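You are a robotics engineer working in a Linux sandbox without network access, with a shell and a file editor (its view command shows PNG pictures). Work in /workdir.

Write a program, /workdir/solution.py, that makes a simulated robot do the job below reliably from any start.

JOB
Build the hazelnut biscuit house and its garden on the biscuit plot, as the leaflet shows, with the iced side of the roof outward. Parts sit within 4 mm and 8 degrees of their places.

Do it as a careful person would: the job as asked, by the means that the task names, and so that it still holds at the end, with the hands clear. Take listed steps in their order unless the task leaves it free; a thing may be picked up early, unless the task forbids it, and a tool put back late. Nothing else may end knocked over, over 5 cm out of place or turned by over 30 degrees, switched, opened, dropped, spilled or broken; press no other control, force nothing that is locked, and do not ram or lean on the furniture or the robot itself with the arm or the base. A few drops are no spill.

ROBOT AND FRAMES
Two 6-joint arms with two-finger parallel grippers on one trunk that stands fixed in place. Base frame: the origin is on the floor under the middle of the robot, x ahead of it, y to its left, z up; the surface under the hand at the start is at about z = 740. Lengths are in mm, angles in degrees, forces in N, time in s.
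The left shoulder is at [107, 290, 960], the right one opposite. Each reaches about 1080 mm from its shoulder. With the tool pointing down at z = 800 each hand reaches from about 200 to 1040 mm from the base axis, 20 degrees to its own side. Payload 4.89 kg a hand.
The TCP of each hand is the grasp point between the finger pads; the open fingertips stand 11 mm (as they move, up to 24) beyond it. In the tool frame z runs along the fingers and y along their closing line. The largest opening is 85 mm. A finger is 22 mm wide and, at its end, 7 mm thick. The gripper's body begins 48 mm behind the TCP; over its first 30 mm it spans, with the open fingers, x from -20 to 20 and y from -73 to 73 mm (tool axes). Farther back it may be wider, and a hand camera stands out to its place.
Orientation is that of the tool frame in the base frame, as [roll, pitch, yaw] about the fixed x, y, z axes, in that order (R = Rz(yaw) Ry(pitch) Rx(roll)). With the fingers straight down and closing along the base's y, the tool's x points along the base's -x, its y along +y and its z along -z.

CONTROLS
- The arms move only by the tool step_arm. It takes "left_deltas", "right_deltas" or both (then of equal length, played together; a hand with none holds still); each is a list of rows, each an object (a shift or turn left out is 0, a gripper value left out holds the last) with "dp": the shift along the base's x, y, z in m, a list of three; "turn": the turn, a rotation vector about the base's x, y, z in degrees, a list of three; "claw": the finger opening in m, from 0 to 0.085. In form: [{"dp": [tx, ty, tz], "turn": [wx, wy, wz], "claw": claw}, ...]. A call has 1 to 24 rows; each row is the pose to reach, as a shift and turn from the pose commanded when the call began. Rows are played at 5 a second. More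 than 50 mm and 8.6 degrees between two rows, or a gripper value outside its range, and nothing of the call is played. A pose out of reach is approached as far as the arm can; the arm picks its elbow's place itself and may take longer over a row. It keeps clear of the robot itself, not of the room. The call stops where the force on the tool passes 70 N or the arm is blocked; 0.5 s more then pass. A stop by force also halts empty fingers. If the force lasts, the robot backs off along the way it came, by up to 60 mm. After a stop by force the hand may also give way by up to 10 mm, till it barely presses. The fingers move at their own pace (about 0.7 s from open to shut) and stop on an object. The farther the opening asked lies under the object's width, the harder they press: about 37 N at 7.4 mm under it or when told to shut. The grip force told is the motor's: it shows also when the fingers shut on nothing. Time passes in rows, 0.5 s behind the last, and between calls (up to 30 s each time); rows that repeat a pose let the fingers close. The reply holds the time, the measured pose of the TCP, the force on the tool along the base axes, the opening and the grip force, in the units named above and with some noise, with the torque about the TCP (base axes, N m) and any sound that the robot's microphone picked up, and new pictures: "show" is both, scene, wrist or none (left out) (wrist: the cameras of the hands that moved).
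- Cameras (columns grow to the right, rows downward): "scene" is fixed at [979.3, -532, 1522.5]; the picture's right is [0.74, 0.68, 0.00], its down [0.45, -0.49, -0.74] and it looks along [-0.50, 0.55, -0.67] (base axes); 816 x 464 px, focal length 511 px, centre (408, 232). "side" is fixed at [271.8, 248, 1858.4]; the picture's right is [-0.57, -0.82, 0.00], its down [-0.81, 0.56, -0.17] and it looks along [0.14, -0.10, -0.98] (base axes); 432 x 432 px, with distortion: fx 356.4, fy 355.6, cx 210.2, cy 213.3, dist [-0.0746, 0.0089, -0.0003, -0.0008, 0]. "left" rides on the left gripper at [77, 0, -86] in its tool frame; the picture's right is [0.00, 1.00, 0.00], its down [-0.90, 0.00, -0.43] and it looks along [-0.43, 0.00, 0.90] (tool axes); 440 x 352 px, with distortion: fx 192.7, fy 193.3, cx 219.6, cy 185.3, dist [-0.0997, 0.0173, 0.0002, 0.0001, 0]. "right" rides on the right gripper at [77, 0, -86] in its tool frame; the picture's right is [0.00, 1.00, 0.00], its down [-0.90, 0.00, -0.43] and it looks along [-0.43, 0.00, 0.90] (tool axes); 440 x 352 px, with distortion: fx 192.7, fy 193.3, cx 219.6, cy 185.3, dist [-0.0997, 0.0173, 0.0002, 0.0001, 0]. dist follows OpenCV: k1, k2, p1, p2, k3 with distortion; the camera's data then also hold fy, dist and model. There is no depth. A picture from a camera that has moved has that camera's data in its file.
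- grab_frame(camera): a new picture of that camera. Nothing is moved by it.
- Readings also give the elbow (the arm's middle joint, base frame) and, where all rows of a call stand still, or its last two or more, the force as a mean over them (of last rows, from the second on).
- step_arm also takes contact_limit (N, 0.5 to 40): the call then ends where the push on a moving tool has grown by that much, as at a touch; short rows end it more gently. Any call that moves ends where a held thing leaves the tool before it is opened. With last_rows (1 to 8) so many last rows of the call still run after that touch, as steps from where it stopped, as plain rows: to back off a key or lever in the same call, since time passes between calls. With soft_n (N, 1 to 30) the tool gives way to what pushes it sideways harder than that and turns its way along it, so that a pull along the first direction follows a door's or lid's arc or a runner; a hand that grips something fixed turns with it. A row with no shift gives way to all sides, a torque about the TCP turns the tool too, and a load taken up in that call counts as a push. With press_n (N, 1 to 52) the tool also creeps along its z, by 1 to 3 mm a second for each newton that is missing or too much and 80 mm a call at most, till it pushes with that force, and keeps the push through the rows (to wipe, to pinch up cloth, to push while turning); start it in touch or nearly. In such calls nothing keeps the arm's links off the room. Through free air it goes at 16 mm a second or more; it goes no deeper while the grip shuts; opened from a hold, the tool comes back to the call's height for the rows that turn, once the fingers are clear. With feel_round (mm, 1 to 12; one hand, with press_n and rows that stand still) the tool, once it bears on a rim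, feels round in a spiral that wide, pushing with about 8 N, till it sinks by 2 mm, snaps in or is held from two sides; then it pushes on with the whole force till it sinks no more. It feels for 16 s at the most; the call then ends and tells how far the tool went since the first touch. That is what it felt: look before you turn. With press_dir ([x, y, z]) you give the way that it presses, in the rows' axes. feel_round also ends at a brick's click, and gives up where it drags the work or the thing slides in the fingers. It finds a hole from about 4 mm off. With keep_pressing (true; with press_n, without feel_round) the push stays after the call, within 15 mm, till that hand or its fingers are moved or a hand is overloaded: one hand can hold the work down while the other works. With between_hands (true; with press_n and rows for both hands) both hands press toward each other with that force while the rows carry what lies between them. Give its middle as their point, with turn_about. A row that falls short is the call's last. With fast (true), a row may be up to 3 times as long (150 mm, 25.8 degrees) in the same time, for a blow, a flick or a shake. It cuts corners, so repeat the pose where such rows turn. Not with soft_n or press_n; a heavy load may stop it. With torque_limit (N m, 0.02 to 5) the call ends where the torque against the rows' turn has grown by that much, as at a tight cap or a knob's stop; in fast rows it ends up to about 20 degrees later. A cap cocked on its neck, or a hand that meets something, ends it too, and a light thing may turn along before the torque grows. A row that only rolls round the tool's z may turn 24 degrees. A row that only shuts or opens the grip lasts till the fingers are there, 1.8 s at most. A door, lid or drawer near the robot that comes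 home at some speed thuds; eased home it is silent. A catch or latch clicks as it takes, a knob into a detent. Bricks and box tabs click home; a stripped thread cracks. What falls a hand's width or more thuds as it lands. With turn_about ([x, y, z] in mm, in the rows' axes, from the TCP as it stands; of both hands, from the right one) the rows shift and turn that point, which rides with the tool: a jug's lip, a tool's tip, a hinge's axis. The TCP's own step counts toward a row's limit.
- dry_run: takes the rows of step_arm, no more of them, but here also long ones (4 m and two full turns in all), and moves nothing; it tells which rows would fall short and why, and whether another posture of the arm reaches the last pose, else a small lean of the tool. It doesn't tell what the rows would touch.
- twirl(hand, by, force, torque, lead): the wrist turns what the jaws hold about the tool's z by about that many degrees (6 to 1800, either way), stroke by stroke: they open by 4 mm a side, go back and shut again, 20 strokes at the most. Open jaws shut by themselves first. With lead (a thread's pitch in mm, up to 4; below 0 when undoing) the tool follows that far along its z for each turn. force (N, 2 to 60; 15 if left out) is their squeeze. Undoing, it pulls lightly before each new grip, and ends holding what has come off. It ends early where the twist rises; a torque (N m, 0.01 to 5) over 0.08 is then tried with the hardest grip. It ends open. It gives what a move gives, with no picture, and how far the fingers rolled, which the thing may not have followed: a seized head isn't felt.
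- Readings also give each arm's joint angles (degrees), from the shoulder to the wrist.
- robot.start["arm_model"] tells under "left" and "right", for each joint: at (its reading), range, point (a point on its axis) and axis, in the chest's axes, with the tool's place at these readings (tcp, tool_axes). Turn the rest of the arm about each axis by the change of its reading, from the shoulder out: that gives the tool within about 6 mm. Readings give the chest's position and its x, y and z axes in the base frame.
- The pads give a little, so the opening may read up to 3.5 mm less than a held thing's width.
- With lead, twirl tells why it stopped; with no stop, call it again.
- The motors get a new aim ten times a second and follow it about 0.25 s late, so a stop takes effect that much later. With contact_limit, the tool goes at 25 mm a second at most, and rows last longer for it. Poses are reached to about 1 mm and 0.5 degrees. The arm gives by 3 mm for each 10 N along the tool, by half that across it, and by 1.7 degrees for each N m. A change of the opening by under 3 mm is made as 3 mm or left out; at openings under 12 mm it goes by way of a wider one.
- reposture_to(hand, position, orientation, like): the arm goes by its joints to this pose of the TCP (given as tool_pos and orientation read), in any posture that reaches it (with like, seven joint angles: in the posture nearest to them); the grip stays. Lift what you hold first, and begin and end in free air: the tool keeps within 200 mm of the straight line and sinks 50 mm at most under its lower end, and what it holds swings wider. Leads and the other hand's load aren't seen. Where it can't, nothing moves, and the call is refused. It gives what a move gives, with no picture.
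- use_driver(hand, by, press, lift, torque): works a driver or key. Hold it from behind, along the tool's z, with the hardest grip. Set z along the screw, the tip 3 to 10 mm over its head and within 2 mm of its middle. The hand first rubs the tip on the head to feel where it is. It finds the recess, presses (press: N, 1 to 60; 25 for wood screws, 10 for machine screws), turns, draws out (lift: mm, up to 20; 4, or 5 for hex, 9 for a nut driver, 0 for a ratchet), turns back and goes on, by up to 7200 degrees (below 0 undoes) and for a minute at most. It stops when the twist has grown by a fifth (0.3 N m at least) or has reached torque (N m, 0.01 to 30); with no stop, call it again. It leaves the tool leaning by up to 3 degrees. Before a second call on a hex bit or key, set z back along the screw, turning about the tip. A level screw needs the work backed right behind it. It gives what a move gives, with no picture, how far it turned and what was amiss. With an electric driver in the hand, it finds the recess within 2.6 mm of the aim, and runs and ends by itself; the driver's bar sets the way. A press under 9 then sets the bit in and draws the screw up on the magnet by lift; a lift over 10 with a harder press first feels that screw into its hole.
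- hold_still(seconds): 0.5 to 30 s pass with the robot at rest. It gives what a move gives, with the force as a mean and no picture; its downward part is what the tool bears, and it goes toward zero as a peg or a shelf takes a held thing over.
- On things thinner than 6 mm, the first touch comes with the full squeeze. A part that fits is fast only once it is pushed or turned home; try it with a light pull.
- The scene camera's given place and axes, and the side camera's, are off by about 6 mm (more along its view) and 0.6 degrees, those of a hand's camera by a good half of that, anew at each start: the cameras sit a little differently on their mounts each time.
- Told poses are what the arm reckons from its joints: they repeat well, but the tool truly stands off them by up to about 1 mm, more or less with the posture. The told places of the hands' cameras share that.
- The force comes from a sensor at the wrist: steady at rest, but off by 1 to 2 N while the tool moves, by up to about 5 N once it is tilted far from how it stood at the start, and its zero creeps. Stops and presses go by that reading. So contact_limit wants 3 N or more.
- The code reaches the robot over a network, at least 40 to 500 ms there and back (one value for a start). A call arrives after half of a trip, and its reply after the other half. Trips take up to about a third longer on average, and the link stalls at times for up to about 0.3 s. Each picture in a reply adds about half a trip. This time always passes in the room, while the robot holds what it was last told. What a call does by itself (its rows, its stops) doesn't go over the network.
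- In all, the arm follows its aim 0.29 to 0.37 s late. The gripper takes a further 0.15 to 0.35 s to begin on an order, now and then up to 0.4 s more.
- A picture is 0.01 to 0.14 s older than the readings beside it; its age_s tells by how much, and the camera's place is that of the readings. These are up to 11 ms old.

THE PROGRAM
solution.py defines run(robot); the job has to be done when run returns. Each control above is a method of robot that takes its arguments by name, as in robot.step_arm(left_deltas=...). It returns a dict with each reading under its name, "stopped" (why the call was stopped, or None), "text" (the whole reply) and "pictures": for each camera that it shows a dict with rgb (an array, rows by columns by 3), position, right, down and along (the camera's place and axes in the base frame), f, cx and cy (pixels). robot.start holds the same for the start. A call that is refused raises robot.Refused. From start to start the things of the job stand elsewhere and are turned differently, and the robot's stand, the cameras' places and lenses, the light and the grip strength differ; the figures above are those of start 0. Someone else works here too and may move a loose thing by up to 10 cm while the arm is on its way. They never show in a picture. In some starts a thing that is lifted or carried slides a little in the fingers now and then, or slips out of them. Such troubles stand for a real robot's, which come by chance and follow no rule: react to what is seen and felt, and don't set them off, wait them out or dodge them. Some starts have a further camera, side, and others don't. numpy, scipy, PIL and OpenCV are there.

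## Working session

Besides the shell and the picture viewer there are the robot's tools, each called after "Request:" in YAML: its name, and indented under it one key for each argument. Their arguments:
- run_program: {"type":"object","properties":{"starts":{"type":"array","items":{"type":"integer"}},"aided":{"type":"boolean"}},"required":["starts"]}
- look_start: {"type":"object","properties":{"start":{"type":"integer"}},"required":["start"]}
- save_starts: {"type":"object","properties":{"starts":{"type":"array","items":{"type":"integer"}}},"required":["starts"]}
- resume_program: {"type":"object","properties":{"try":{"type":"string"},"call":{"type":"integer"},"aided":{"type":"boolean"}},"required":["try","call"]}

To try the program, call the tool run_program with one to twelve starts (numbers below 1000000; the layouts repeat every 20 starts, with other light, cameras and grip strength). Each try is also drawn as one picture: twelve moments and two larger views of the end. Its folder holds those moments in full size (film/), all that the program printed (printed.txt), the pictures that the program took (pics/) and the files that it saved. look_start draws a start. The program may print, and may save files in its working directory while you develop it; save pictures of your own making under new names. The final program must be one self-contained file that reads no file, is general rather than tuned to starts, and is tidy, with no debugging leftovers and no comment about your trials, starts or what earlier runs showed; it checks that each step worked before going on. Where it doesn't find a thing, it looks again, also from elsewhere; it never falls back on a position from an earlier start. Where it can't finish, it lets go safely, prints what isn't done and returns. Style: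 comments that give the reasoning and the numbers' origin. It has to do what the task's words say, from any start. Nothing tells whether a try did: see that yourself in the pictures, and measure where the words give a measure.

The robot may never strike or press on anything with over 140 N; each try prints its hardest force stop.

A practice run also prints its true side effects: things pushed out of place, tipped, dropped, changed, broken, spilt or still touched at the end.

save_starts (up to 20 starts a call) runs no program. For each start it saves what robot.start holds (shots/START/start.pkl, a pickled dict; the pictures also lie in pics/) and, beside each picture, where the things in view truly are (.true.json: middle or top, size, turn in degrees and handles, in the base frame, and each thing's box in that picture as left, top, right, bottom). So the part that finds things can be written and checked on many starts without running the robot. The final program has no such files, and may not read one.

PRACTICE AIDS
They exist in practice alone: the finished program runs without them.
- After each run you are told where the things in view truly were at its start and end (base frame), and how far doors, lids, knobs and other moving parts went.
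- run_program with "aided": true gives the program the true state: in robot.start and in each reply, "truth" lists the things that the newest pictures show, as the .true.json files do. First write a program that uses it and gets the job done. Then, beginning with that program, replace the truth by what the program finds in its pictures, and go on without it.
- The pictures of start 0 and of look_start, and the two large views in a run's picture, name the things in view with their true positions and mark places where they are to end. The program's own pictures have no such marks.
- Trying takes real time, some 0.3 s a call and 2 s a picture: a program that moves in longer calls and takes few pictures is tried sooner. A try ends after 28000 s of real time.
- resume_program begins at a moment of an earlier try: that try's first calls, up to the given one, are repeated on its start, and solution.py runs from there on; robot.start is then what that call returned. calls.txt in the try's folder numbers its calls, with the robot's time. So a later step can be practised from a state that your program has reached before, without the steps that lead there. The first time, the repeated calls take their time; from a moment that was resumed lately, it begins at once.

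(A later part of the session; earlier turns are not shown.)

```bash
cd /workdir/dev; cat mk.sh; cat parts/10_geo.py parts/20_see.py parts/60_scene.py
```

```text
#!/bin/bash
# mk.sh dev [extra file]: program + logging wrapper ; mk.sh : the program alone
cd /workdir/dev
if [ "$1" = dev ]; then (cat parts/*.py; sed "/^#EXTRA/r ${2:-/dev/null}" wrap.py) > ../solution.py; else cat parts/*.py > ../solution.py; fi
python3 -m py_compile ../solution.py && wc -l ../solution.py
import collections
import functools
import itertools

import cv2
import numpy as np
from scipy.ndimage import maximum_filter
from scipy.spatial.distance import cdist
from scipy.spatial.transform import Rotation

# ----------------------------------------------------------------------------- frames

UP = np.array([0, 0, 1.0])


def frame(position=(0, 0, 0), axes=None):
    pose = np.eye(4)
    pose[:3, 3] = position
    if axes is not None:
        pose[:3, :3] = axes
    return pose


def shift(x=0.0, y=0.0, z=0.0):
    return frame((x, y, z))


def turn(x=0.0, y=0.0, z=0.0):
    """The frame of a rotation vector in degrees."""
    return frame(axes=cv2.Rodrigues(np.radians([x, y, z]).astype(float))[0])


def nudge(step):
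    """The frame of a six-vector: shift, then rotation vector."""
    return shift(*step[:3]) @ turn(*step[3:])


def inverse(pose):
    return frame(-pose[:3, 3] @ pose[:3, :3], pose[:3, :3].T)


def carry(pose, points):
    return np.asarray(points, float) @ pose[:3, :3].T + pose[:3, 3]


def between(start, goal):
    """Shift and rotation vector, along the outer axes, that take one pose to another."""
    spin = Rotation.from_matrix(goal[:3, :3] @ start[:3, :3].T).as_rotvec(degrees=True)
    return goal[:3, 3] - start[:3, 3], spin


def moved(pose, by, spin=(0, 0, 0)):
    return frame(pose[:3, 3] + by, turn(*spin)[:3, :3] @ pose[:3, :3])


def levelled(pose, height):
    return shift(*pose[:2, 3], height) @ turn(z=np.degrees(np.arctan2(pose[1, 0], pose[0, 0])))


def unit(vectors):
    return vectors / np.maximum(np.linalg.norm(vectors, axis=-1, keepdims=True), 1e-9)


def grid(*axes):
    return np.stack(np.meshgrid(*axes, indexing="ij"), -1).reshape(-1, len(axes)).astype(float)


def span(limit, step):
    count = int(round(limit / step))
    return np.arange(-count, count + 1) * step


def lookup(image, points):
    """Bilinear samples of an image at (column, row) points of any shape."""
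    flat = np.asarray(points, np.float32).reshape(-1, 2)
    padded = np.vstack([flat, np.zeros((1024 - len(flat) % 1024, 2), np.float32)])
    values = cv2.remap(image, padded.reshape(-1, 1024, 2), None, cv2.INTER_LINEAR,
                       borderMode=cv2.BORDER_REPLICATE)
    return values.reshape(len(padded), -1)[:len(flat)].reshape(points.shape[:-1] + image.shape[2:])


# ----------------------------------------------------------------------------- shapes

PANEL = np.array([[1, 0, 0], [0, 0, -1], [0, 1, 0]], float)    # outline in x-z, thickness along y


class Shape:
    """A prism: an outline with holes, drawn out from `low` to `high`."""

    MARGIN = 40

    def __init__(self, loops, low, high, colour=None, axes=np.eye(3), pitch=3.0):
        self.colour, self.low, self.high, self.axes = colour, low, high, axes
        self.loops = []
        for index, loop in enumerate(loops):
            loop = np.array(loop, float)
            anticlockwise = cv2.contourArea(loop.astype(np.float32), True) > 0
            self.loops.append(loop if anticlockwise == (index == 0) else loop[::-1])
        self.starts = np.vstack(self.loops)
        self.sides = np.vstack([np.roll(loop, -1, 0) - loop for loop in self.loops])
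        self.least = np.append(self.starts.min(0), low)
        self.most = np.append(self.starts.max(0), high)
        self.centre = axes @ (self.least + self.most) / 2
        self.radius = np.linalg.norm(self.most - self.least) / 2
        self._make_field()
        self._make_edges(pitch)

    def _make_field(self):
        """Signed distance to the outline, in half millimetre cells."""
        self.corner = self.least[:2] - self.MARGIN
        size = np.ceil((self.most[:2] + self.MARGIN - self.corner) * 2).astype(int)
        mask = np.zeros(size[::-1], np.uint8)
        cv2.fillPoly(mask, [np.round((loop - self.corner) * 32).astype(np.int32) for loop in self.loops],
                     1, shift=4)
        outside, inside = (cv2.distanceTransform(m, cv2.DIST_L2, 5) for m in (1 - mask, mask))
        self.field = np.where(mask > 0, 1 - inside, outside).astype(np.float32) / 2

    def _make_edges(self, pitch):
        """Points along all edges, each with its direction and the normals of its two faces."""
        def stations(length):
            count = max(1, round(length / pitch))
            return (np.arange(count) + 0.5) / count

        up, rows = np.array([0, 0, 1.0]), []
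        for loop in self.loops:
            sides = np.roll(loop, -1, 0) - loop
            normals = unit(np.c_[sides[:, 1], -sides[:, 0], np.zeros(len(loop))])
            for start, side, normal, before in zip(loop, sides, normals, np.roll(normals, 1, 0)):
                for share in stations(np.linalg.norm(side)):
                    for height, face in ((self.low, -up), (self.high, up)):
                        rows.append([[*(start + share * side), height], unit(np.append(side, 0)), face, normal])
                if np.cross(before, normal)[2] > 0.05:
                    for share in stations(self.high - self.low):
                        rows.append([[*start, self.low + share * (self.high - self.low)], up, before, normal])
        self.points, self.tangents, self.normals_a, self.normals_b = np.swapaxes(rows, 0, 1) @ self.axes.T
        flat = grid(*(a + stations(b - a) * (b - a) for a, b in zip(self.least[:2], self.most[:2])))
        flat = flat[self.outline_distance(flat) < -1]
        levels = self.low + stations((self.high - self.low) / 2.5) * (self.high - self.low)
        self.core = np.vstack([np.c_[flat, np.full(len(flat), z)] for z in levels]) @ self.axes.T

    def outline_distance(self, flat):
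        return lookup(self.field, (flat - self.corner) * 2)

    def distance(self, points):
        """Signed distance to the solid; it levels off at MARGIN."""
        local = points @ self.axes
        across = self.outline_distance(local[..., :2])
        along = np.maximum(self.low - local[..., 2], local[..., 2] - self.high)
        return (np.hypot(np.maximum(across, 0), np.maximum(along, 0))
                + np.minimum(np.maximum(across, along), 0))

    def ray_hits(self, origin, rays):
        """How far each ray runs till it meets the solid, inf where it misses."""
        origin, rays = origin @ self.axes, rays @ self.axes
        depth = np.full(len(rays), np.inf)
        with np.errstate(divide="ignore", invalid="ignore"):
            a, b = ((bound - origin)[:, None] / rays.T.copy() for bound in (self.least, self.most))
            enter, leave = np.minimum(a, b), np.maximum(a, b)
            near = np.flatnonzero(np.maximum(enter.max(0), 0) < leave.min(0))
            if not len(near):
                return depth
            rays, enter, leave = rays[near, :2], enter[2, near], leave[2, near]
            on_cap = self.outline_distance(origin[:2] + np.clip(enter, -1e4, 1e4)[:, None] * rays) < 0
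            gap = self.starts - origin[:2]
            skew = rays[:, :1] * self.sides[:, 1] - rays[:, 1:] * self.sides[:, 0]
            run = (gap[:, 0] * self.sides[:, 1] - gap[:, 1] * self.sides[:, 0]) / skew
            share = (gap[:, 0] * rays[:, 1:] - gap[:, 1] * rays[:, :1]) / skew
            on_side = (share >= 0) & (share <= 1) & (run >= np.maximum(enter, 0)[:, None]) & (run <= leave[:, None])
        depth[near] = np.where(on_cap & (enter > 0), enter, np.where(on_side, run, np.inf).min(1))
        return depth


def box(x, y, width, height):
    return [(x + a * width / 2, y + b * height / 2) for a, b in ((-1, -1), (1, -1), (1, 1), (-1, 1))]


def arc(x, y, radius, degrees):
    return [(x + radius * np.cos(a), y + radius * np.sin(a)) for a in np.radians(degrees)]


def ring(x, y, radius, corners=16):
    return arc(x, y, radius, (np.arange(corners) + 0.5) * 360 / corners)


def panel(right_half, colour, holes=()):
    """A symmetric biscuit panel, 7 mm thick, from the right half of its outline."""
    left_half = [(-x, z) for x, z in right_half[::-1] if x > 0]
    return Shape([list(right_half) + left_half, *holes], -3.5, 3.5, colour, PANEL)


def ball(radius, colour):
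    """A sphere's edge points, about a prism that it encloses."""
    shape = Shape([ring(0, 0, 0.7 * radius)], -0.7 * radius, 0.7 * radius, colour)
    normals, others = unit(np.random.default_rng(0).normal(size=(2, 160, 3)))
    shape.points, shape.tangents = radius * normals, unit(np.cross(normals, others))
    aside = 0.25 * np.cross(shape.tangents, normals)
    shape.normals_a, shape.normals_b = unit(normals + aside), unit(normals - aside)
    return shape


def tab(half):
    return [(half - 2, -9), (half, -7), (half, 0)]


# Sizes as measured in rectified hand camera pictures.  A part's z = 0 is the level at which
# it stands on the biscuit (for the roof its middle, for a crown the foot's level).
GABLE = [(41.9, 0), (43.9, 2), (43.9, 34), (52.1, 34), (52.1, 2), (54.1, 0), (64, 0), (64, 56), (40.6, 79.4),
         (47.7, 86.5), (47.7, 89.3), (40.3, 96.7), (37.5, 96.7), (30.4, 89.6), (0, 120)]
ARCH = np.linspace(0, 75, 6)
SHAPES = {
    "wall": panel(tab(30) + [(62, 0), (62, 65), (52.1, 65), (50.1, 63), (50.1, 33.5), (41.9, 33.5), (41.9, 63),
                             (39.9, 65)], "orange"),
    "doorway gable": panel([(0, 47)] + arc(0, 33, 14, ARCH[::-1]) + [(14, 0)] + GABLE, "orange"),
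    "window gable": panel(GABLE, "orange", [ring(0, 64.5, 12.5, 12)]),
    "door": panel(tab(10) + [(14, 0)] + arc(0, 31, 14, ARCH) + [(0, 45)], "dark"),
    "roof": panel([(68, -48.5), (68, 48.5)], "dark", [box(x, 0, 8.8, 16) for x in (-46, 46)]),
    "foot": panel(tab(13) + [(26, 0), (26, 3), (17, 21.5), (21, 21.5), (11.5, 46), (6, 46), (4, 44), (4, 23)],
                  "green"),
    "crown": panel([(4, 24), (4, 2), (6, 0), (26, 0), (26, 3), (17.5, 22), (21.5, 22), (12, 46), (15, 46),
                    (2, 76)], "green"),
    "fence": panel(tab(20) + [(30, 0), (30, 25), (22.5, 32), (15, 25), (7.5, 32), (0, 25)], "orange"),
    "post": Shape([ring(0, 0, 6)], -9, 47, "golden"),
    "roll": Shape([ring(0, 0, 6)], -64, 64, "golden"),
    "chimney": Shape([box(0, 0, 18, 18)], -9, 121, "pale"),
}
STICK, BALL = Shape([ring(0, 0, 6)], -9, 36, "golden"), ball(6, "orange")
SLOTS = [(-48, 15, 8, 61), (48, 15, 8, 61), (-112, 60, 27, 8), (112, 60, 27, 8), (32, 100, 19, 19),
         (-132, -35, 8, 41), (132, -35, 8, 41), (-85, -100, 41, 8), (85, -100, 41, 8), (-20, -51, 8, 21)]
BISCUIT = Shape([box(0, 0, 300, 240)] + [box(*slot) for slot in SLOTS]
                + [ring(x, -100, 7, 8) for x in (-26, 26)], -10, 0, "biscuit", pitch=4.0)
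BOARD = Shape([box(0, 0, 320, 260)], -20, -10, pitch=8.0)


class Body:
    def __init__(self, kind, shape, pose):
        self.kind, self.shape, self.pose = kind, shape, pose

    def at(self, pose):
        return Body(self.kind, self.shape, pose)

    @property
    def centre(self):
        return carry(self.pose, self.shape.centre)

    def distance(self, points):
        return self.shape.distance(carry(inverse(self.pose), points))


def part(kind, pose):
    return Body(kind, SHAPES[kind], pose)


def pieces(bodies):
    """The bodies as a camera sees them: a gate post is a stick with a ball on it."""
    return [piece for body in bodies for piece in (
        [Body("stick", STICK, body.pose), Body("ball", BALL, body.pose @ shift(z=41))]
        if body.kind == "post" else [body])]


def first_hits(bodies, origin, rays):
    """For each ray the distance to the nearest body, and that body's index (-1 for none)."""
    depths = np.full((len(bodies) + 1, len(rays)), 1e9)
    for body, depth in zip(bodies, depths[1:]):
        sight = body.centre - origin
        near = np.flatnonzero((rays @ sight) ** 2 > sight @ sight - body.shape.radius ** 2)
        if len(near):
            back = inverse(body.pose)
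            depth[near] = body.shape.ray_hits(carry(back, origin), rays[near] @ back[:3, :3].T)
    return depths.min(0), depths.argmin(0) - 1


# ----------------------------------------------------------------------------- the gripper

def gripper_boxes(opening):
    """The hand as boxes (least corner, most corner) in the tool frame.

    The jaws swing on links, so the tips come 13 mm forward as they shut.  The widths were
    measured in pictures of one hand taken by the other.
    """
    half, tip = opening / 2, fingertip(opening)
    boxes = [((-20, -45, -75), (20, 45, -48)), ((-38, -42, -150), (38, 42, -75)),
             ((-57, -18, -122), (-30, 18, -83)), ((38, -22, -116), (100, 22, -83))]
    knuckle = min(half + 31, 68)
    for x, inner, outer, back, front in (
            (11, half, half + 7, 38, 0), (7.5, half, half + 14, 40, 6),
            (15, half + 4, half + 22, 47, 38), (16, half + 4, knuckle + 3, 58, 44),
            (19, 6, (knuckle + 70) / 2 + 3, 72, 58), (19.5, 6, 68, 100, 72)):
        for a, b in ((inner, outer), (-outer, -inner)):
            boxes.append(((-x, a, tip - back), (x, b, tip - front)))
    return np.array(boxes, float)


@functools.lru_cache(None)
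def gripper_shapes(opening):
    return [Shape([box(*(least + most)[:2] / 2, *(most - least)[:2])], least[2], most[2], pitch=6.0)
            for least, most in gripper_boxes(opening)]


def fingertip(opening):
    """How far the tips stand beyond the TCP: 11 mm open, 24.5 mm shut, along the links' arc."""
    return float(np.interp(opening, [0, 12, 30, 50, 70, 85], [24.5, 24.5, 23.3, 20.5, 15.8, 11]))


# ----------------------------------------------------------------------------- pictures

class View:
    """A picture with its camera; `mount` is the correction found for the camera's told pose."""

    def __init__(self, picture, mount=np.eye(4), hands=(), tint=(0.0, 0.0)):
        self.rgb = np.asarray(picture["rgb"], np.float32)
        self.told = frame(picture["position"], np.array([picture[k] for k in ("right", "down", "along")], float).T)
        self.mount, self.tint = mount, tint
        self.focal = np.array([picture["f"], picture.get("fy", picture["f"])], float)
        self.middle = np.array([picture["cx"], picture["cy"]], float)
        self.distortion = np.array(picture.get("dist", [0] * 5), float)
        self.maps = {}
        self.clear = self._mask(hands)

    @property
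    def pose(self):
        return self.told @ self.mount

    def project(self, points, camera=None):
        local = carry(inverse(self.pose if camera is None else camera), points)
        flat = np.clip(local[..., :2] / np.maximum(local[..., 2:], 1e-3), -3, 3)
        x, y = flat[..., 0], flat[..., 1]
        r2 = x * x + y * y
        k1, k2, p1, p2, _ = self.distortion
        skew = np.stack([2 * p1 * x * y + p2 * (r2 + 2 * x * x), p1 * (r2 + 2 * y * y) + 2 * p2 * x * y], -1)
        near = np.minimum(r2, 3.0)                  # the lens model holds only inside the picture
        return (flat * (1 + k1 * near + k2 * near * near)[..., None] + skew) * self.focal + self.middle

    def trace(self, bodies):
        """For every second pixel, the distance to the body that it should show and that body's index."""
        rows, columns = (np.arange(0, size, 2) for size in self.clear.shape)
        pixels = np.ascontiguousarray(grid(rows, columns)[:, None, ::-1])
        lens = np.array([[self.focal[0], 0, self.middle[0]], [0, self.focal[1], self.middle[1]], [0, 0, 1]])
        flat = cv2.undistortPoints(pixels, lens, self.distortion)[:, 0]
        rays = unit(np.c_[flat, np.ones(len(flat))]) @ self.pose[:3, :3].T
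        return (a.reshape(len(rows), -1) for a in first_hits(bodies, self.pose[:3, 3], rays))

    def hues(self):
        """Log red/green, log blue/green and log brightness, each about 0 on the table's wood."""
        logs = np.log(cv2.GaussianBlur(self.rgb, (0, 0), 0.6) + 8)
        green = logs[..., 1]
        return (logs[..., 0] - green - 0.125 - self.tint[0], logs[..., 2] - green + 0.24 - self.tint[1],
                green - np.percentile(green[self.clear > 0], 70))

    def likeness(self, colour):
        """For each pixel, from 0 to 1, how well it fits a kind of biscuit.

        All the wood lies on the line red = -blue / 2, lit or shaded.  Orange and chocolate
        lie 0.12 and 0.17 to its red side, green far to the other, and the golden rods are
        0.24 less blue than the table.  The pale wafer differs from wood in brightness alone.
        """
        if not self.maps:
            red, blue, light = self.hues()
            off_wood = red + blue / 2

            def ramp(value, zero, one):
                return np.clip((value - zero) / (one - zero), 0, 1)

            self.maps = {
                "biscuit": ramp(light, -1.3, 0.0),
                "orange": ramp(off_wood, 0.02, 0.09) * ramp(red, 0.07, 0.19) * ramp(blue, 0.0, -0.12),
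                "dark": ramp(off_wood, 0.03, 0.11) * ramp(blue, -0.12, -0.02) * ramp(light, -0.1, -0.5),
                "green": ramp(off_wood, -0.12, -0.36),
                "golden": ramp(blue, -0.08, -0.24) * ramp(off_wood, 0.1, 0.03) * ramp(red, -0.1, -0.02)
                          * ramp(light, -1.0, -0.6),
                "pale": ramp(light, -0.6, 0.3) * ramp(blue, -0.14, -0.06)}
            # White lines of icing, 2 mm wide, belong to the biscuit on both sides of them.
            white = cv2.dilate(ramp(blue, 0.0, 0.08) * ramp(light, -0.8, -0.45), np.ones((3, 3)))
            white = np.maximum(white, ramp(abs(off_wood), 0.04, 0.08))
            for name in ("orange", "dark", "green"):
                closed = cv2.morphologyEx(self.maps[name], cv2.MORPH_CLOSE, np.ones((7, 7)))
                self.maps[name] = np.maximum(self.maps[name], np.minimum(closed, white))
        return self.maps[colour]

    def paper(self):
        """1 on large white patches, such as the leaflet, and on what they enclose."""
        _, blue, light = self.hues()
        white = cv2.dilate(np.uint8((blue > 0.11) & (light > -0.6) & (self.clear > 0)), np.ones((5, 5)))
        mask = np.zeros_like(self.clear)
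        for patch in cv2.findContours(white, cv2.RETR_EXTERNAL, cv2.CHAIN_APPROX_SIMPLE)[0]:
            if min(cv2.minAreaRect(patch)[1]) > 40:     # twice as wide as the chimney in a close view
                cv2.fillPoly(mask, [patch], 1)
        return mask

    def edginess(self):
        """For each pixel, from 0 to 1, how near it lies to a sharp step in colour."""
        smooth = cv2.GaussianBlur(self.rgb, (0, 0), 1.0)
        slope = np.linalg.norm(np.concatenate(np.gradient(smooth, axis=(0, 1)), 2), axis=2)
        return cv2.GaussianBlur(np.clip((slope - 3) / 6, 0, 1), (0, 0), 1.0)

    def _mask(self, hands):
        """1 where the picture shows the room, 0 on the hands and on the rim."""
        mask = np.zeros(self.rgb.shape[:2], np.uint8)
        for tool, opening in hands:
            for least, most in np.delete(gripper_boxes(opening), [1, 2, 3], 0):     # those lie behind the camera
                corners = self.project(carry(tool, grid(*zip(least, most))))
                cv2.fillConvexPoly(mask, cv2.convexHull(np.round(corners).astype(np.int32)), 1)
        mask[[0, -1]] = mask[:, [0, -1]] = 1
        return 1 - cv2.dilate(mask, np.ones((7, 7), np.uint8)).astype(np.float32)


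# ----------------------------------------------------------------------------- the table as it is believed to be

TABLE = 740.0
RACK_FLOOR = TABLE + 8
RAIL_TOP = RACK_FLOOR + 8
PLOT_TOP = TABLE + 20                       # board and biscuit are 10 mm each
LEVELS = (TABLE, RACK_FLOOR, RAIL_TOP, PLOT_TOP)    # what a fallen part may come to rest on


class Scene:
    """The plot with what is built on it, the racks, and the parts still to be used."""

    def __init__(self):
        self.plot = None
        self.built = {}                     # step: the part's pose in the plot's frame
        self.racks = [None] * len(RACKS)
        self.packed = [[part(kind, pose) for kind, pose in parts] for parts, _ in RACKS]   # in the racks' frames
        self.loose = []                     # parts that are in no rack and in no place
        self.lost = []                      # parts to be searched for, as they were last believed to be

    @property
    def step(self):
        """The leaflet's first step that is not done, or None."""
        return next((step for step in STEPS if step not in self.built), None)

    def ground(self):
        return [Body("plot", BISCUIT, self.plot), Body("board", BOARD, self.plot)]

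    def house(self):
        return [part(step.kind, self.plot @ pose) for step, pose in self.built.items()]

    def stock(self, index):
        return [body.at(self.racks[index] @ body.pose) for body in self.packed[index]]

    def wood(self, index):
        return [Body("rack", shape, self.racks[index]) for shape in RACKS[index][1]]

    def spares(self):
        found = [index for index, pose in enumerate(self.racks) if pose is not None]
        return [body for index in found for body in self.stock(index)] + self.loose

    def bodies(self, without=()):
        found = [index for index, pose in enumerate(self.racks) if pose is not None]
        bodies = self.spares() + [body for index in found for body in self.wood(index)]
        if self.plot is not None:
            bodies += self.ground() + self.house()
        return [a for a in bodies if not any(a.shape is b.shape and np.allclose(a.pose, b.pose) for b in without)]

    def obstacles(self, without=()):
        return self.among(self.bodies(without) + self.lost)     # a lost part may still stand where it was

    def among(self, bodies):
        return Obstacles(bodies, TABLE, self.boards())

    def rack_of(self, body):
        """The index of the rack that holds a spare part and its entry there, or (None, None)."""
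        for index, pose in enumerate(self.racks):
            for entry in self.packed[index] if pose is not None else []:
                if entry.kind == body.kind and np.allclose(pose @ entry.pose, body.pose):
                    return index, entry
        return None, None

    def take(self, body):
        index, entry = self.rack_of(body)
        if entry is not None:
            self.packed[index].remove(entry)
        elif body in self.loose:
            self.loose.remove(body)

    def mislay(self, body):
        self.take(body)
        self.lost.append(body)

    def slots(self, kind):
        """The parts of a kind as they were packed."""
        return [part(kind, rack @ pose) for rack, (parts, _) in zip(self.racks, RACKS)
                for name, pose in parts if name == kind]

    def haunts(self, kind):
        """Where a part that slips easily ends: in or on a place of its kind, or back in its rack."""
        return self.slots(kind) + [part(kind, self.plot @ shift(*step.way_out * out) @ step.place) for step in STEPS
                                   if step.kind == kind and step not in self.built for out in {0, step.entry}]

    def boards(self):
        """The corners of the plot and the racks."""
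        boards = self.ground()[1:] + [self.wood(index)[0] for index in range(len(RACKS))]
        return np.vstack([carry(b.pose, np.c_[b.shape.loops[0], np.zeros(4)]) for b in boards])


def colour_cast(views, bodies):
    """How far a camera's red and blue are off, by the racks' wood, which on average is (0.045, -0.015)."""
    wood = np.array([body.kind == "rack" for body in bodies] + [False])
    hues = np.concatenate([np.stack(view.hues()[:2], -1)[::2, ::2][
        wood[list(view.trace(bodies))[1]] & (view.clear[::2, ::2] > 0)] for view in views])
    return np.median(hues, 0) - (0.045, -0.015) if len(hues) > 500 else np.zeros(2)


def icing(views, roof, others):
    """Above 0 if a roof panel's +y face is the iced one, below 0 if not, 0 if neither face is seen.

    The wavy lines cover a fifth to a third of the iced face; the other has only a few specks.
    """
    evidence = 0.0
    for side in (1, -1):
        flat = grid(span(60, 1.5), span(42, 1.5))
        flat = flat[SHAPES["roof"].outline_distance(flat) < -4]
        points = carry(roof.pose, np.c_[flat[:, 0], np.full(len(flat), 3.6 * side), flat[:, 1]])
        light = []
        for view in views:
            sight = points - view.pose[:3, 3]
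            depth, pixels = np.linalg.norm(sight, axis=1), view.project(points)
            seen = (unit(sight) @ roof.pose[:3, 1] * side < -0.25) & (lookup(view.clear, pixels) > 0.9)
            for lift in (0, 5):             # with a margin, lest a neighbour's edge count as icing
                rays = unit(sight - (0, 0, lift))
                seen &= first_hits(others, view.pose[:3, 3], rays)[0] > depth
            light.append(lookup(view.hues()[2], pixels[seen]))
        light = np.concatenate(light)
        if len(light) > 500:
            evidence += side * np.clip(np.mean(light > np.percentile(light, 25) + 0.5) - 0.1, -0.1, 0.15)
    return evidence
```

```bash
cd /workdir/dev; cat parts/50_plan.py
```

```text
# ----------------------------------------------------------------------------- keeping clear

@functools.lru_cache(64)
def gripper_points(opening):
    """Points on the edges of the hand's boxes, about 9 mm apart."""
    points = []
    for least, most in gripper_boxes(opening):
        axes = [np.linspace(a, b, int((b - a) / 9) + 2) for a, b in zip(least, most)]
        lattice = grid(*axes)
        points.append(lattice[((lattice == least) | (lattice == most)).sum(1) >= 2])
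    return np.vstack(points)


class Obstacles:
    """What stands on the table, for testing poses and for planning ways over it."""

    CELL = 3.0
    CORNER = np.array([0.0, -900.0])

    def __init__(self, bodies, table, boards):
        self.bodies, self.table, self.boards = bodies, table, boards
        self.far = boards[:, 0].max() + 25
        self.points = np.vstack([carry(b.pose, b.shape.points) for b in bodies])

    def leaflet_gap(self, points):
        """The leaflet stands somewhere beyond x = `far`; it leans back 30 degrees and is 270 mm tall."""
        height = points[..., 2] - self.table
        return np.maximum((self.far - points[..., 0]) * 0.866 + height / 2, height - 270)

    def clearance(self, tool, opening):
        """The least gap between the hand and anything else, up to 20 mm; below 0 they overlap."""
        boxes = gripper_boxes(opening)
        corners = carry(tool, np.vstack([grid(*zip(*corners)) for corners in boxes]))
        gap = min(20.0, corners[:, 2].min() - self.table, self.leaflet_gap(corners).min() + 10)
        local = carry(inverse(tool), self.points)
        local = local[(abs(local - (22, 0, -62)) < (100, 90, 108)).all(1)]
        if len(local):
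            outside = np.maximum(boxes[:, :1] - local, local - boxes[:, 1:])
            gap = min(gap, (np.linalg.norm(np.maximum(outside, 0), axis=2) + np.minimum(outside.max(2), 0)).min())
        for body in self.bodies:
            if np.linalg.norm(body.centre - tool[:3, 3]) < body.shape.radius + 130:
                gap = min(gap, body.distance(corners).min())
        return float(gap)

    def arm_clear(self, links):
        # A window sill juts out to within 165 mm of the left rack, 240 mm over the table; its wall is 60 mm farther.
        aside = links[:, 1] - self.boards[:, 1].max() - 55 * (links[:, 2] > self.table + 400)
        if self.leaflet_gap(links).min() < 55 or aside.max() > 98:
            return False
        low = links[links[:, 2] < self.points[:, 2].max() + 65]
        return not len(low) or (low[:, 2].min() > self.table + 70
                                and np.linalg.norm(low[:, None] - self.points[::3], axis=2).min() > 65)

    def cells(self, points):
        index = ((points[..., :2] - self.CORNER) / self.CELL).astype(int)
        return np.clip(index[..., 0], 0, 399), np.clip(index[..., 1], 0, 599)

    def heights(self, margin):
        """The height of the highest thing within a margin of each place."""
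        beyond = self.CORNER[0] + np.arange(400) * self.CELL - self.far
        heights = np.tile(self.table + np.clip(beyond * 1.73, 0, 270)[:, None], 600).astype(np.float32)
        points = np.vstack([self.points] + [carry(b.pose, b.shape.core) for b in self.bodies])
        # The boards' points lie too far apart to cover them.
        tops = [carry(body.pose, np.c_[body.shape.loops[0], np.full(4, body.shape.high)])
                for body in self.bodies if body.shape.radius > 150]
        for top in sorted(tops, key=lambda top: top[0, 2]):
            cv2.fillConvexPoly(heights, np.c_[self.cells(top)[::-1]].astype(np.int32), float(top[0, 2]))
        np.maximum.at(heights, self.cells(points), points[:, 2])
        size = 2 * round(margin / self.CELL) + 1
        return cv2.dilate(heights, cv2.getStructuringElement(cv2.MORPH_ELLIPSE, (size, size)))

    def over(self, stances, cloud, heights, gap):
        """The stances raised till a cloud of tool points clears the heights, climbing 1 in 1 at most."""
        poses = stance_poses(stances)
        points = cloud @ np.swapaxes(poses[:, :3, :3], 1, 2) + poses[:, None, :3, 3]
        need = stances[:, 2] + np.maximum((heights[self.cells(points)] + gap - points[..., 2]).max(1), 0)
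        steps = np.diff(stances, axis=0)
        run = np.append(0, np.cumsum(np.linalg.norm(steps[:, :2], axis=1) + np.linalg.norm(steps[:, 3:], axis=1) / 2))
        raised = stances.copy()
        raised[:, 2] = (need[None] - abs(run[:, None] - run[None])).max(1)
        return raised, points + (raised - stances)[:, None, :3]

    def in_the_open(self, stance, opening):
        """A stance, drawn back along the fingers till nothing overhangs the hand."""
        pose = stance_poses(stance)[0]
        least = min(self.clearance(pose, opening), 4) - 1
        for back in range(0, 120, 15):
            tool = pose @ shift(z=-back)
            if all(self.clearance(moved(tool, UP * up), opening) >= least for up in range(0, 120, 15)):
                return np.r_[tool[:3, 3], stance[3:]]
        return stance

    def free_way(self, start, goal, opening):
        """A way for an empty hand: straight, and 20 mm over everything."""
        first, last = self.in_the_open(start, opening), self.in_the_open(goal, opening)
        count = int(np.linalg.norm(last[:2] - first[:2]) / 8 + np.linalg.norm(last[3:] - first[3:]) / 4) + 2
        raised, _ = self.over(np.linspace(first, last, count), gripper_points(opening), self.heights(15), 20)
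        return np.vstack([start, first, raised, last, goal])

    def margins(self):
        """For each place, how far it lies inside the boards' common outline; there surely is table under that."""
        inside = np.zeros((400, 600), np.uint8)
        cv2.fillConvexPoly(inside, cv2.convexHull(np.c_[self.cells(self.boards)[::-1]].astype(np.int32)), 1)
        return cv2.distanceTransform(inside, cv2.DIST_L2, 3) * self.CELL

    def hazards(self):
        """For each place, how bad it is if a part falls there: among others, or near the table's edge."""
        return 2.0 * (self.heights(24) > self.table + 32) + 4 * np.exp(-self.margins() / 25)

    def crowding(self, points):
        """For each set of points of a flat part: the level that it would lie at, and how badly it would lie."""
        cells = self.cells(points)
        under = self.heights(0)[cells]
        level = under.max(1)
        hemmed = sum(np.minimum(self.heights(margin)[cells].max(1) - level, 25) for margin in (16, 35)) / 2
        return level, (hemmed + level - np.percentile(under, 35, axis=1) + (level - self.table) / 10
                       + 100 * (self.margins()[cells] == 0).mean(1))

    def low_way(self, hand, pose):
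        """A way for a hand with a part: short and low, over the boards and not over other parts.

        A part that slips then only topples where it can be picked up again.  It goes just so
        high that it leaves the fingers before it lands, lest it be dragged along.
        """
        start, goal = hand.stance(), hand.stance(pose)
        own = thinned(carry(hand.load.pose, hand.load.shape.points), 150)
        cloud = np.vstack([own + (0, 0, max(hand.depth - 10, 3)), gripper_points(hand.opening)])
        heights, hazard = self.heights(8), self.hazards()

        def way(corners, turning, count):
            run = np.append(0, np.cumsum(np.linalg.norm(np.diff(corners, axis=0), axis=1) + 1e-3))
            share = np.linspace(0, 1, count)
            turned = np.clip((share - turning[0]) / (turning[1] - turning[0]), 0, 1)
            stances = start + turned[:, None] * (goal - start)
            stances[:, :2] = np.array([np.interp(share * run[-1], run, c) for c in corners.T]).T
            stances[1:-1, 2] = self.table
            return self.over(stances, cloud, heights, 15)

        def cost(choice):
            stances, points = way(*choice, 36)
            steps, points = np.diff(stances, axis=0), points[1:, :len(own)]
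            time = np.maximum(np.linalg.norm(steps[:, :3], axis=1), 4 * np.linalg.norm(steps[:, 3:], axis=1))
            risk = 1 + (points[..., 2].min(1) - self.table) / 40 + hazard[self.cells(points)].mean(1)
            return time @ risk + (stances[0, 2] - start[2] + stances[-1, 2] - goal[2]) * risk.max()

        lane = unit(stance_poses(start)[0, :2, 0])
        lane *= np.sign(lane @ (goal - start)[:2])
        exits = [start[:2] + lane * length for length in (0, 70, 140, 210)]
        entries = [goal[:2]] + [goal[:2] + offset for radius in (80, 170) for offset in ring(0, 0, radius, 8)]
        ways = [np.array([start[:2], a, b, goal[:2]]) for a in exits for b in entries]
        ways = sorted(ways, key=lambda corners: cost((corners, (0.3, 0.9))))[:7] + ways[:1]
        choices = sorted(itertools.product(ways, [(0, 1), (0.3, 0.9), (0.2, 0.6), (0.5, 1), (0, 0.4)]), key=cost)
        for most, choice in itertools.product((6, 100), choices):
            stances = way(*choice, 140)[0]
            if hand.strain(*stance_poses(stances[::10])) < most:
                return np.vstack([start, stances, goal])
        raise Trouble("there is no way within reach")


# ----------------------------------------------------------------------------- grasps

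SHUT_TIP = fingertip(7)
GAPE = 14.0                                 # how much wider than a part the jaws come down on it
RODS = {"post": 12.0, "roll": 12.0, "chimney": 18.0}


class Grasp:
    """A hold on a part: `pose` is the tool's pose in the part's frame, `approach` its way in, in the tool's."""

    def __init__(self, pose, width, merit, gape=GAPE, approach=(0, 0, 1)):
        self.pose, self.width, self.merit, self.approach = pose, width, merit, np.array(approach, float)
        self.open = min(width + gape, 85.0)

    def turned(self, turning):
        return Grasp(turning @ self.pose, self.width, self.merit, self.open - self.width, self.approach)

    def backed(self, tool, by):
        return tool @ shift(*(-by * self.approach))

    def stand_off(self, kind):
        """How far back along the approach the open fingers are clear of the part."""
        points = carry(inverse(self.pose), SHAPES[kind].points)
        corners = grid([-11, 11], [0], [fingertip(self.width)])
        return (corners @ self.approach).max() - (points[abs(points[:, 0]) < 45] @ self.approach).min() + 8


def from_top(level, offset=0.0, lean=0.0):
    """The tool pose that pinches a standing part by its faces, with the tips at a level."""
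    return shift(offset, 0, level) @ turn(y=lean) @ DOWN @ shift(z=-SHUT_TIP)


# Levels of the fingertips on each part, the deepest and so the firmest first.
TIP_LEVELS = {"wall": (28, 35, 42), "doorway gable": (80, 87, 94), "window gable": (80, 87, 94),
              "door": (12, 19, 26), "foot": (8, 15), "crown": (49, 52), "fence": (6, 12), "post": (12, 20, 28),
              "chimney": (88, 95, 102)}


def placing_grasps(step):
    """The holds by which a part can be put in its place."""
    kind, width = step.kind, RODS.get(step.kind, 7.0)
    if kind == "roll":                              # the tips must stay over the roof's edges
        return [Grasp(turn(y=-90) @ from_top(-4, offset), width, -abs(offset) / 8) for offset in (0, -18, 18, -36, 36)]
    if kind == "roof":                              # only one face is iced, so the camera's side is a choice
        return [Grasp(from_top(48.5 - (30 if step.release is step.place else 16)) @ turn(z=flip), width, 0)
                for flip in (0, 180)]
    return [Grasp(from_top(level, offset, lean), width, -rank - abs(lean) / 6 - abs(offset) / 8)
            for rank, level in enumerate(TIP_LEVELS[kind])
            for offset in ((0, -18, 18) if kind == "wall" else (0,))
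            for lean in ((0, -12, 12, -22, 22) if kind == "door" else (0, -12, 12))]


# Opposite edges, as (x, z, x, z), by which a part that lies flat can be pinched.  Gables and roofs
# are wider than the jaws: they are taken with a finger in the doorway, or with its corner in the
# window or the peg holes.  On the firs' slanting edges the 22 mm wide pads bear on the branch tips.
EDGE_PAIRS = {
    "wall": [(x, -9 * (x < 30), x, 65) for x in (0, 17, 46)],
    "doorway gable": [(14, 16, 64, 16), (0, 41.7, 0, 120)],
    "window gable": [(0, 0, 0, 54.5), (0, 74.5, 0, 120)],
    "roof": [(-41.6, 0, 41.6, 0), (50.4, 0, 68, 0)],
    "door": [(-14, z, 14, z) for z in (8, 18, 28)] + [(0, -9, 0, 45)],
    "foot": [(-26, 1.5, 26, 1.5), (0, -9, 0, 46), (-21, 24, 21, 24)],
    "crown": [(-26, 1.5, 26, 1.5), (0, 0, 0, 76), (-21.5, 25, 21.5, 25), (-15, 49, 15, 49)],
    "fence": [(-30, 12, 30, 12), (0, -9, 0, 32), (15, -9, 15, 32)],
    "post": [(-6, z, 6, z) for z in (-3, 2, 20, 38)],
    "roll": [(-6, z, 6, z) for z in (-50, -25, 25, 50)],
    "chimney": [(-9, z, 9, z) for z in (56, 35, 5)]}


def midplane(kind):
    """Points 2 mm apart in a part's x-z plane."""
    flat = grid(span(70, 2), [0], span(130, 2))
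    return flat[SHAPES[kind].distance(flat) < 0]


@functools.lru_cache(None)
def face_pinches(kind):
    """Holds by the faces from all round, for a part that leans or overhangs."""
    flat, grasps = midplane(kind), []
    for angle, offset, depth in itertools.product(range(0, 360, 15), (0, -15, 15, -30, 30), (24, 14)):
        base = frame(flat.mean(0)) @ turn(y=angle)
        x, _, z = carry(inverse(base), flat).T
        z = z[abs(x - offset) < 11]
        if len(z) and 4 * np.sum(z > z.max() - depth) > 150:            # square millimetres between the pads
            grasps += [Grasp(base @ from_top(z.max() - depth, offset) @ turn(z=flip), RODS.get(kind, 7.0),
                             depth / 10 - abs(offset) / 12 - 2) for flip in (0, 180)]
    return grasps


@functools.lru_cache(None)
def edge_pinches(kind):
    """Holds by opposite edges with the fingers nearly in the part's plane, for one that stands close by another."""
    alone, grasps = Obstacles([part(kind, np.eye(4))], -1e4, np.zeros((1, 3))), []
    for (x1, z1, x2, z2), face, camera, tilt in itertools.product(EDGE_PAIRS[kind], (1, -1), (1, -1), (-65, 65, 90)):
        a, b = np.array([x1, 0, z1], float), np.array([x2, 0, z2], float)
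        width, y, z = np.linalg.norm(b - a), camera * unit(b - a), np.array([0, -face, 0.0])
        tool = frame((a + b) / 2, np.c_[np.cross(y, z), y, z]) @ turn(y=tilt) @ shift(z=9 - fingertip(width))
        if min(alone.clearance(tool @ shift(z=-back), min(width + 8, 85)) for back in (0, 12, 25)) > 2:
            grasps.append(Grasp(tool, width, -4, 8))
    return grasps


@functools.lru_cache(None)
def rescue_grasps(kind):
    """Holds on a fallen part, from which the other hand can take it over."""
    thickness, flat, grasps = RODS.get(kind, 7.0), midplane(kind), []
    alone = Obstacles([part(kind, np.eye(4))], -1e4, np.zeros((1, 3)))
    for x1, z1, x2, z2 in EDGE_PAIRS[kind]:
        a, b = np.array([x1, 0, z1], float), np.array([x2, 0, z2], float)
        width = np.linalg.norm(b - a)
        lever = np.linalg.norm(np.cross(unit(b - a), flat.mean(0) - a)) * len(flat) / 2400    # 1 for a gable
        for face, camera, tilt, spare in itertools.product((1, -1), (1, -1), (0, -30, 30), (1, -2)):
            y, z = camera * unit(b - a), np.array([0, -face, 0.0])
            level = frame((a + b) / 2 + z * (thickness / 2 - spare), np.c_[np.cross(y, z), y, z])
            # Tilted by 30 degrees, a finger dips in with a corner 5.5 mm under its tip's middle, 6 mm aside.
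            tool = level @ shift(tilt / 5, 0, -5.5 * bool(tilt)) @ turn(y=tilt) @ shift(z=-fingertip(width))
            gapes = [gape for gape in (GAPE, 10, 6.5, 1.8) if width + gape <= 85
                     and alone.clearance(tool, width + gape) > min(gape / 2 - 1, 1.5)]
            for gape in gapes[:1] + [gape for gape in gapes[1:] if gape == 6.5]:
                merit = -abs(tilt) / 15 - spare / 3 - lever / 12 - 8 / gape
                grasps.append(Grasp(tool, width, merit, gape, turn(y=tilt)[2, :3]))
    return grasps + face_pinches(kind) + edge_pinches(kind)


def symmetries(body):
    """The turns that leave a part as it was."""
    if body.kind == "roof":
        return [np.eye(4), turn(y=180)]
    if body.kind == "roll":
        return [turn(z=angle) @ flip for angle in range(0, 360, 90) for flip in (np.eye(4), turn(180))]
    return [turn(z=angle) for angle in range(0, 360, {"post": 45, "chimney": 90}.get(body.kind, 180))]


# ----------------------------------------------------------------------------- the leaflet's steps

class Step:
    """A part's place on the plot, and how it gets there.

    It goes in along `way_out`, first touching `entry` mm from `release`, where it is let go.
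    """

    def __init__(self, name, kind, place, entry=9.0, way_out=(0, 0, 1), release=None):
        self.name, self.kind, self.place, self.entry = name, kind, place, entry
        self.way_out = unit(np.array(way_out, float))
        self.release = place if release is None else release
        self.slack = 4.5 if kind == "roof" else 7.0         # how far the jaws open to let go

    def after(self, built):
        """The step as it has to be done once these others are built.

        The second roof panel has no room for a finger under its top edge.  It is set on the pegs
        with that edge 15 mm up (9.5 degrees about the gables' eave corners) and then let down.
        """
        if self.kind != "roof" or not any(step.kind == "roof" for step in built):
            return self
        tipped = self.place @ shift(0, -3.5, -39.1) @ turn(-9.5) @ shift(0, 3.5, 40.3)
        return Step(self.name, self.kind, self.place, 6.0, self.way_out, tipped)


def sits(body, place):
    """Whether a part is at its place; the job allows 4 mm and 8 degrees."""
    _, face, axis = (body.pose[:3, :3] * place[:3, :3]).sum(0)
    face = 1.0 if body.kind in RODS else face if body.kind == "roof" else abs(face)
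    axis = abs(axis) if body.kind in ("roof", "roll", "chimney") else axis
    return (min(face, axis) > np.cos(np.radians(7.5))
            and np.linalg.norm(body.centre - carry(place, body.shape.centre)) < 3.7)


def roof_step(name, side):
    """A roof panel lies on the gables' 45 degree edges, its iced face (+y) outward."""
    place = shift(side * 35.5, 15, 84.5) @ turn(z=-90 * side) @ turn(45) @ shift(y=3.5)
    return Step(name, "roof", place, 12.0, (side, 0, 1))


LENGTHWISE = turn(z=90)
STEPS = [
    Step("left wall", "wall", shift(-48, 15) @ LENGTHWISE), Step("right wall", "wall", shift(48, 15) @ LENGTHWISE),
    Step("doorway gable", "doorway gable", shift(0, -31), 65), Step("window gable", "window gable", shift(0, 61), 65),
    Step("door", "door", shift(-20, -51) @ LENGTHWISE),
    roof_step("left roof panel", -1), roof_step("right roof panel", 1),
    Step("ridge roll", "roll", shift(0, 15, 126) @ turn(90), 0, release=shift(0, 15, 129) @ turn(90)),
    Step("chimney", "chimney", shift(32, 100)),
    Step("left fir foot", "foot", shift(-112, 60)), Step("right fir foot", "foot", shift(112, 60)),
    Step("left fir crown", "crown", shift(-112, 60) @ LENGTHWISE, 46),
    Step("right fir crown", "crown", shift(112, 60) @ LENGTHWISE, 46),
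    Step("left side fence", "fence", shift(-132, -35) @ LENGTHWISE),
    Step("right side fence", "fence", shift(132, -35) @ LENGTHWISE),
    Step("left front fence", "fence", shift(-85, -100)), Step("right front fence", "fence", shift(85, -100)),
    Step("left gate post", "post", shift(-26, -100)), Step("right gate post", "post", shift(26, -100))]
```

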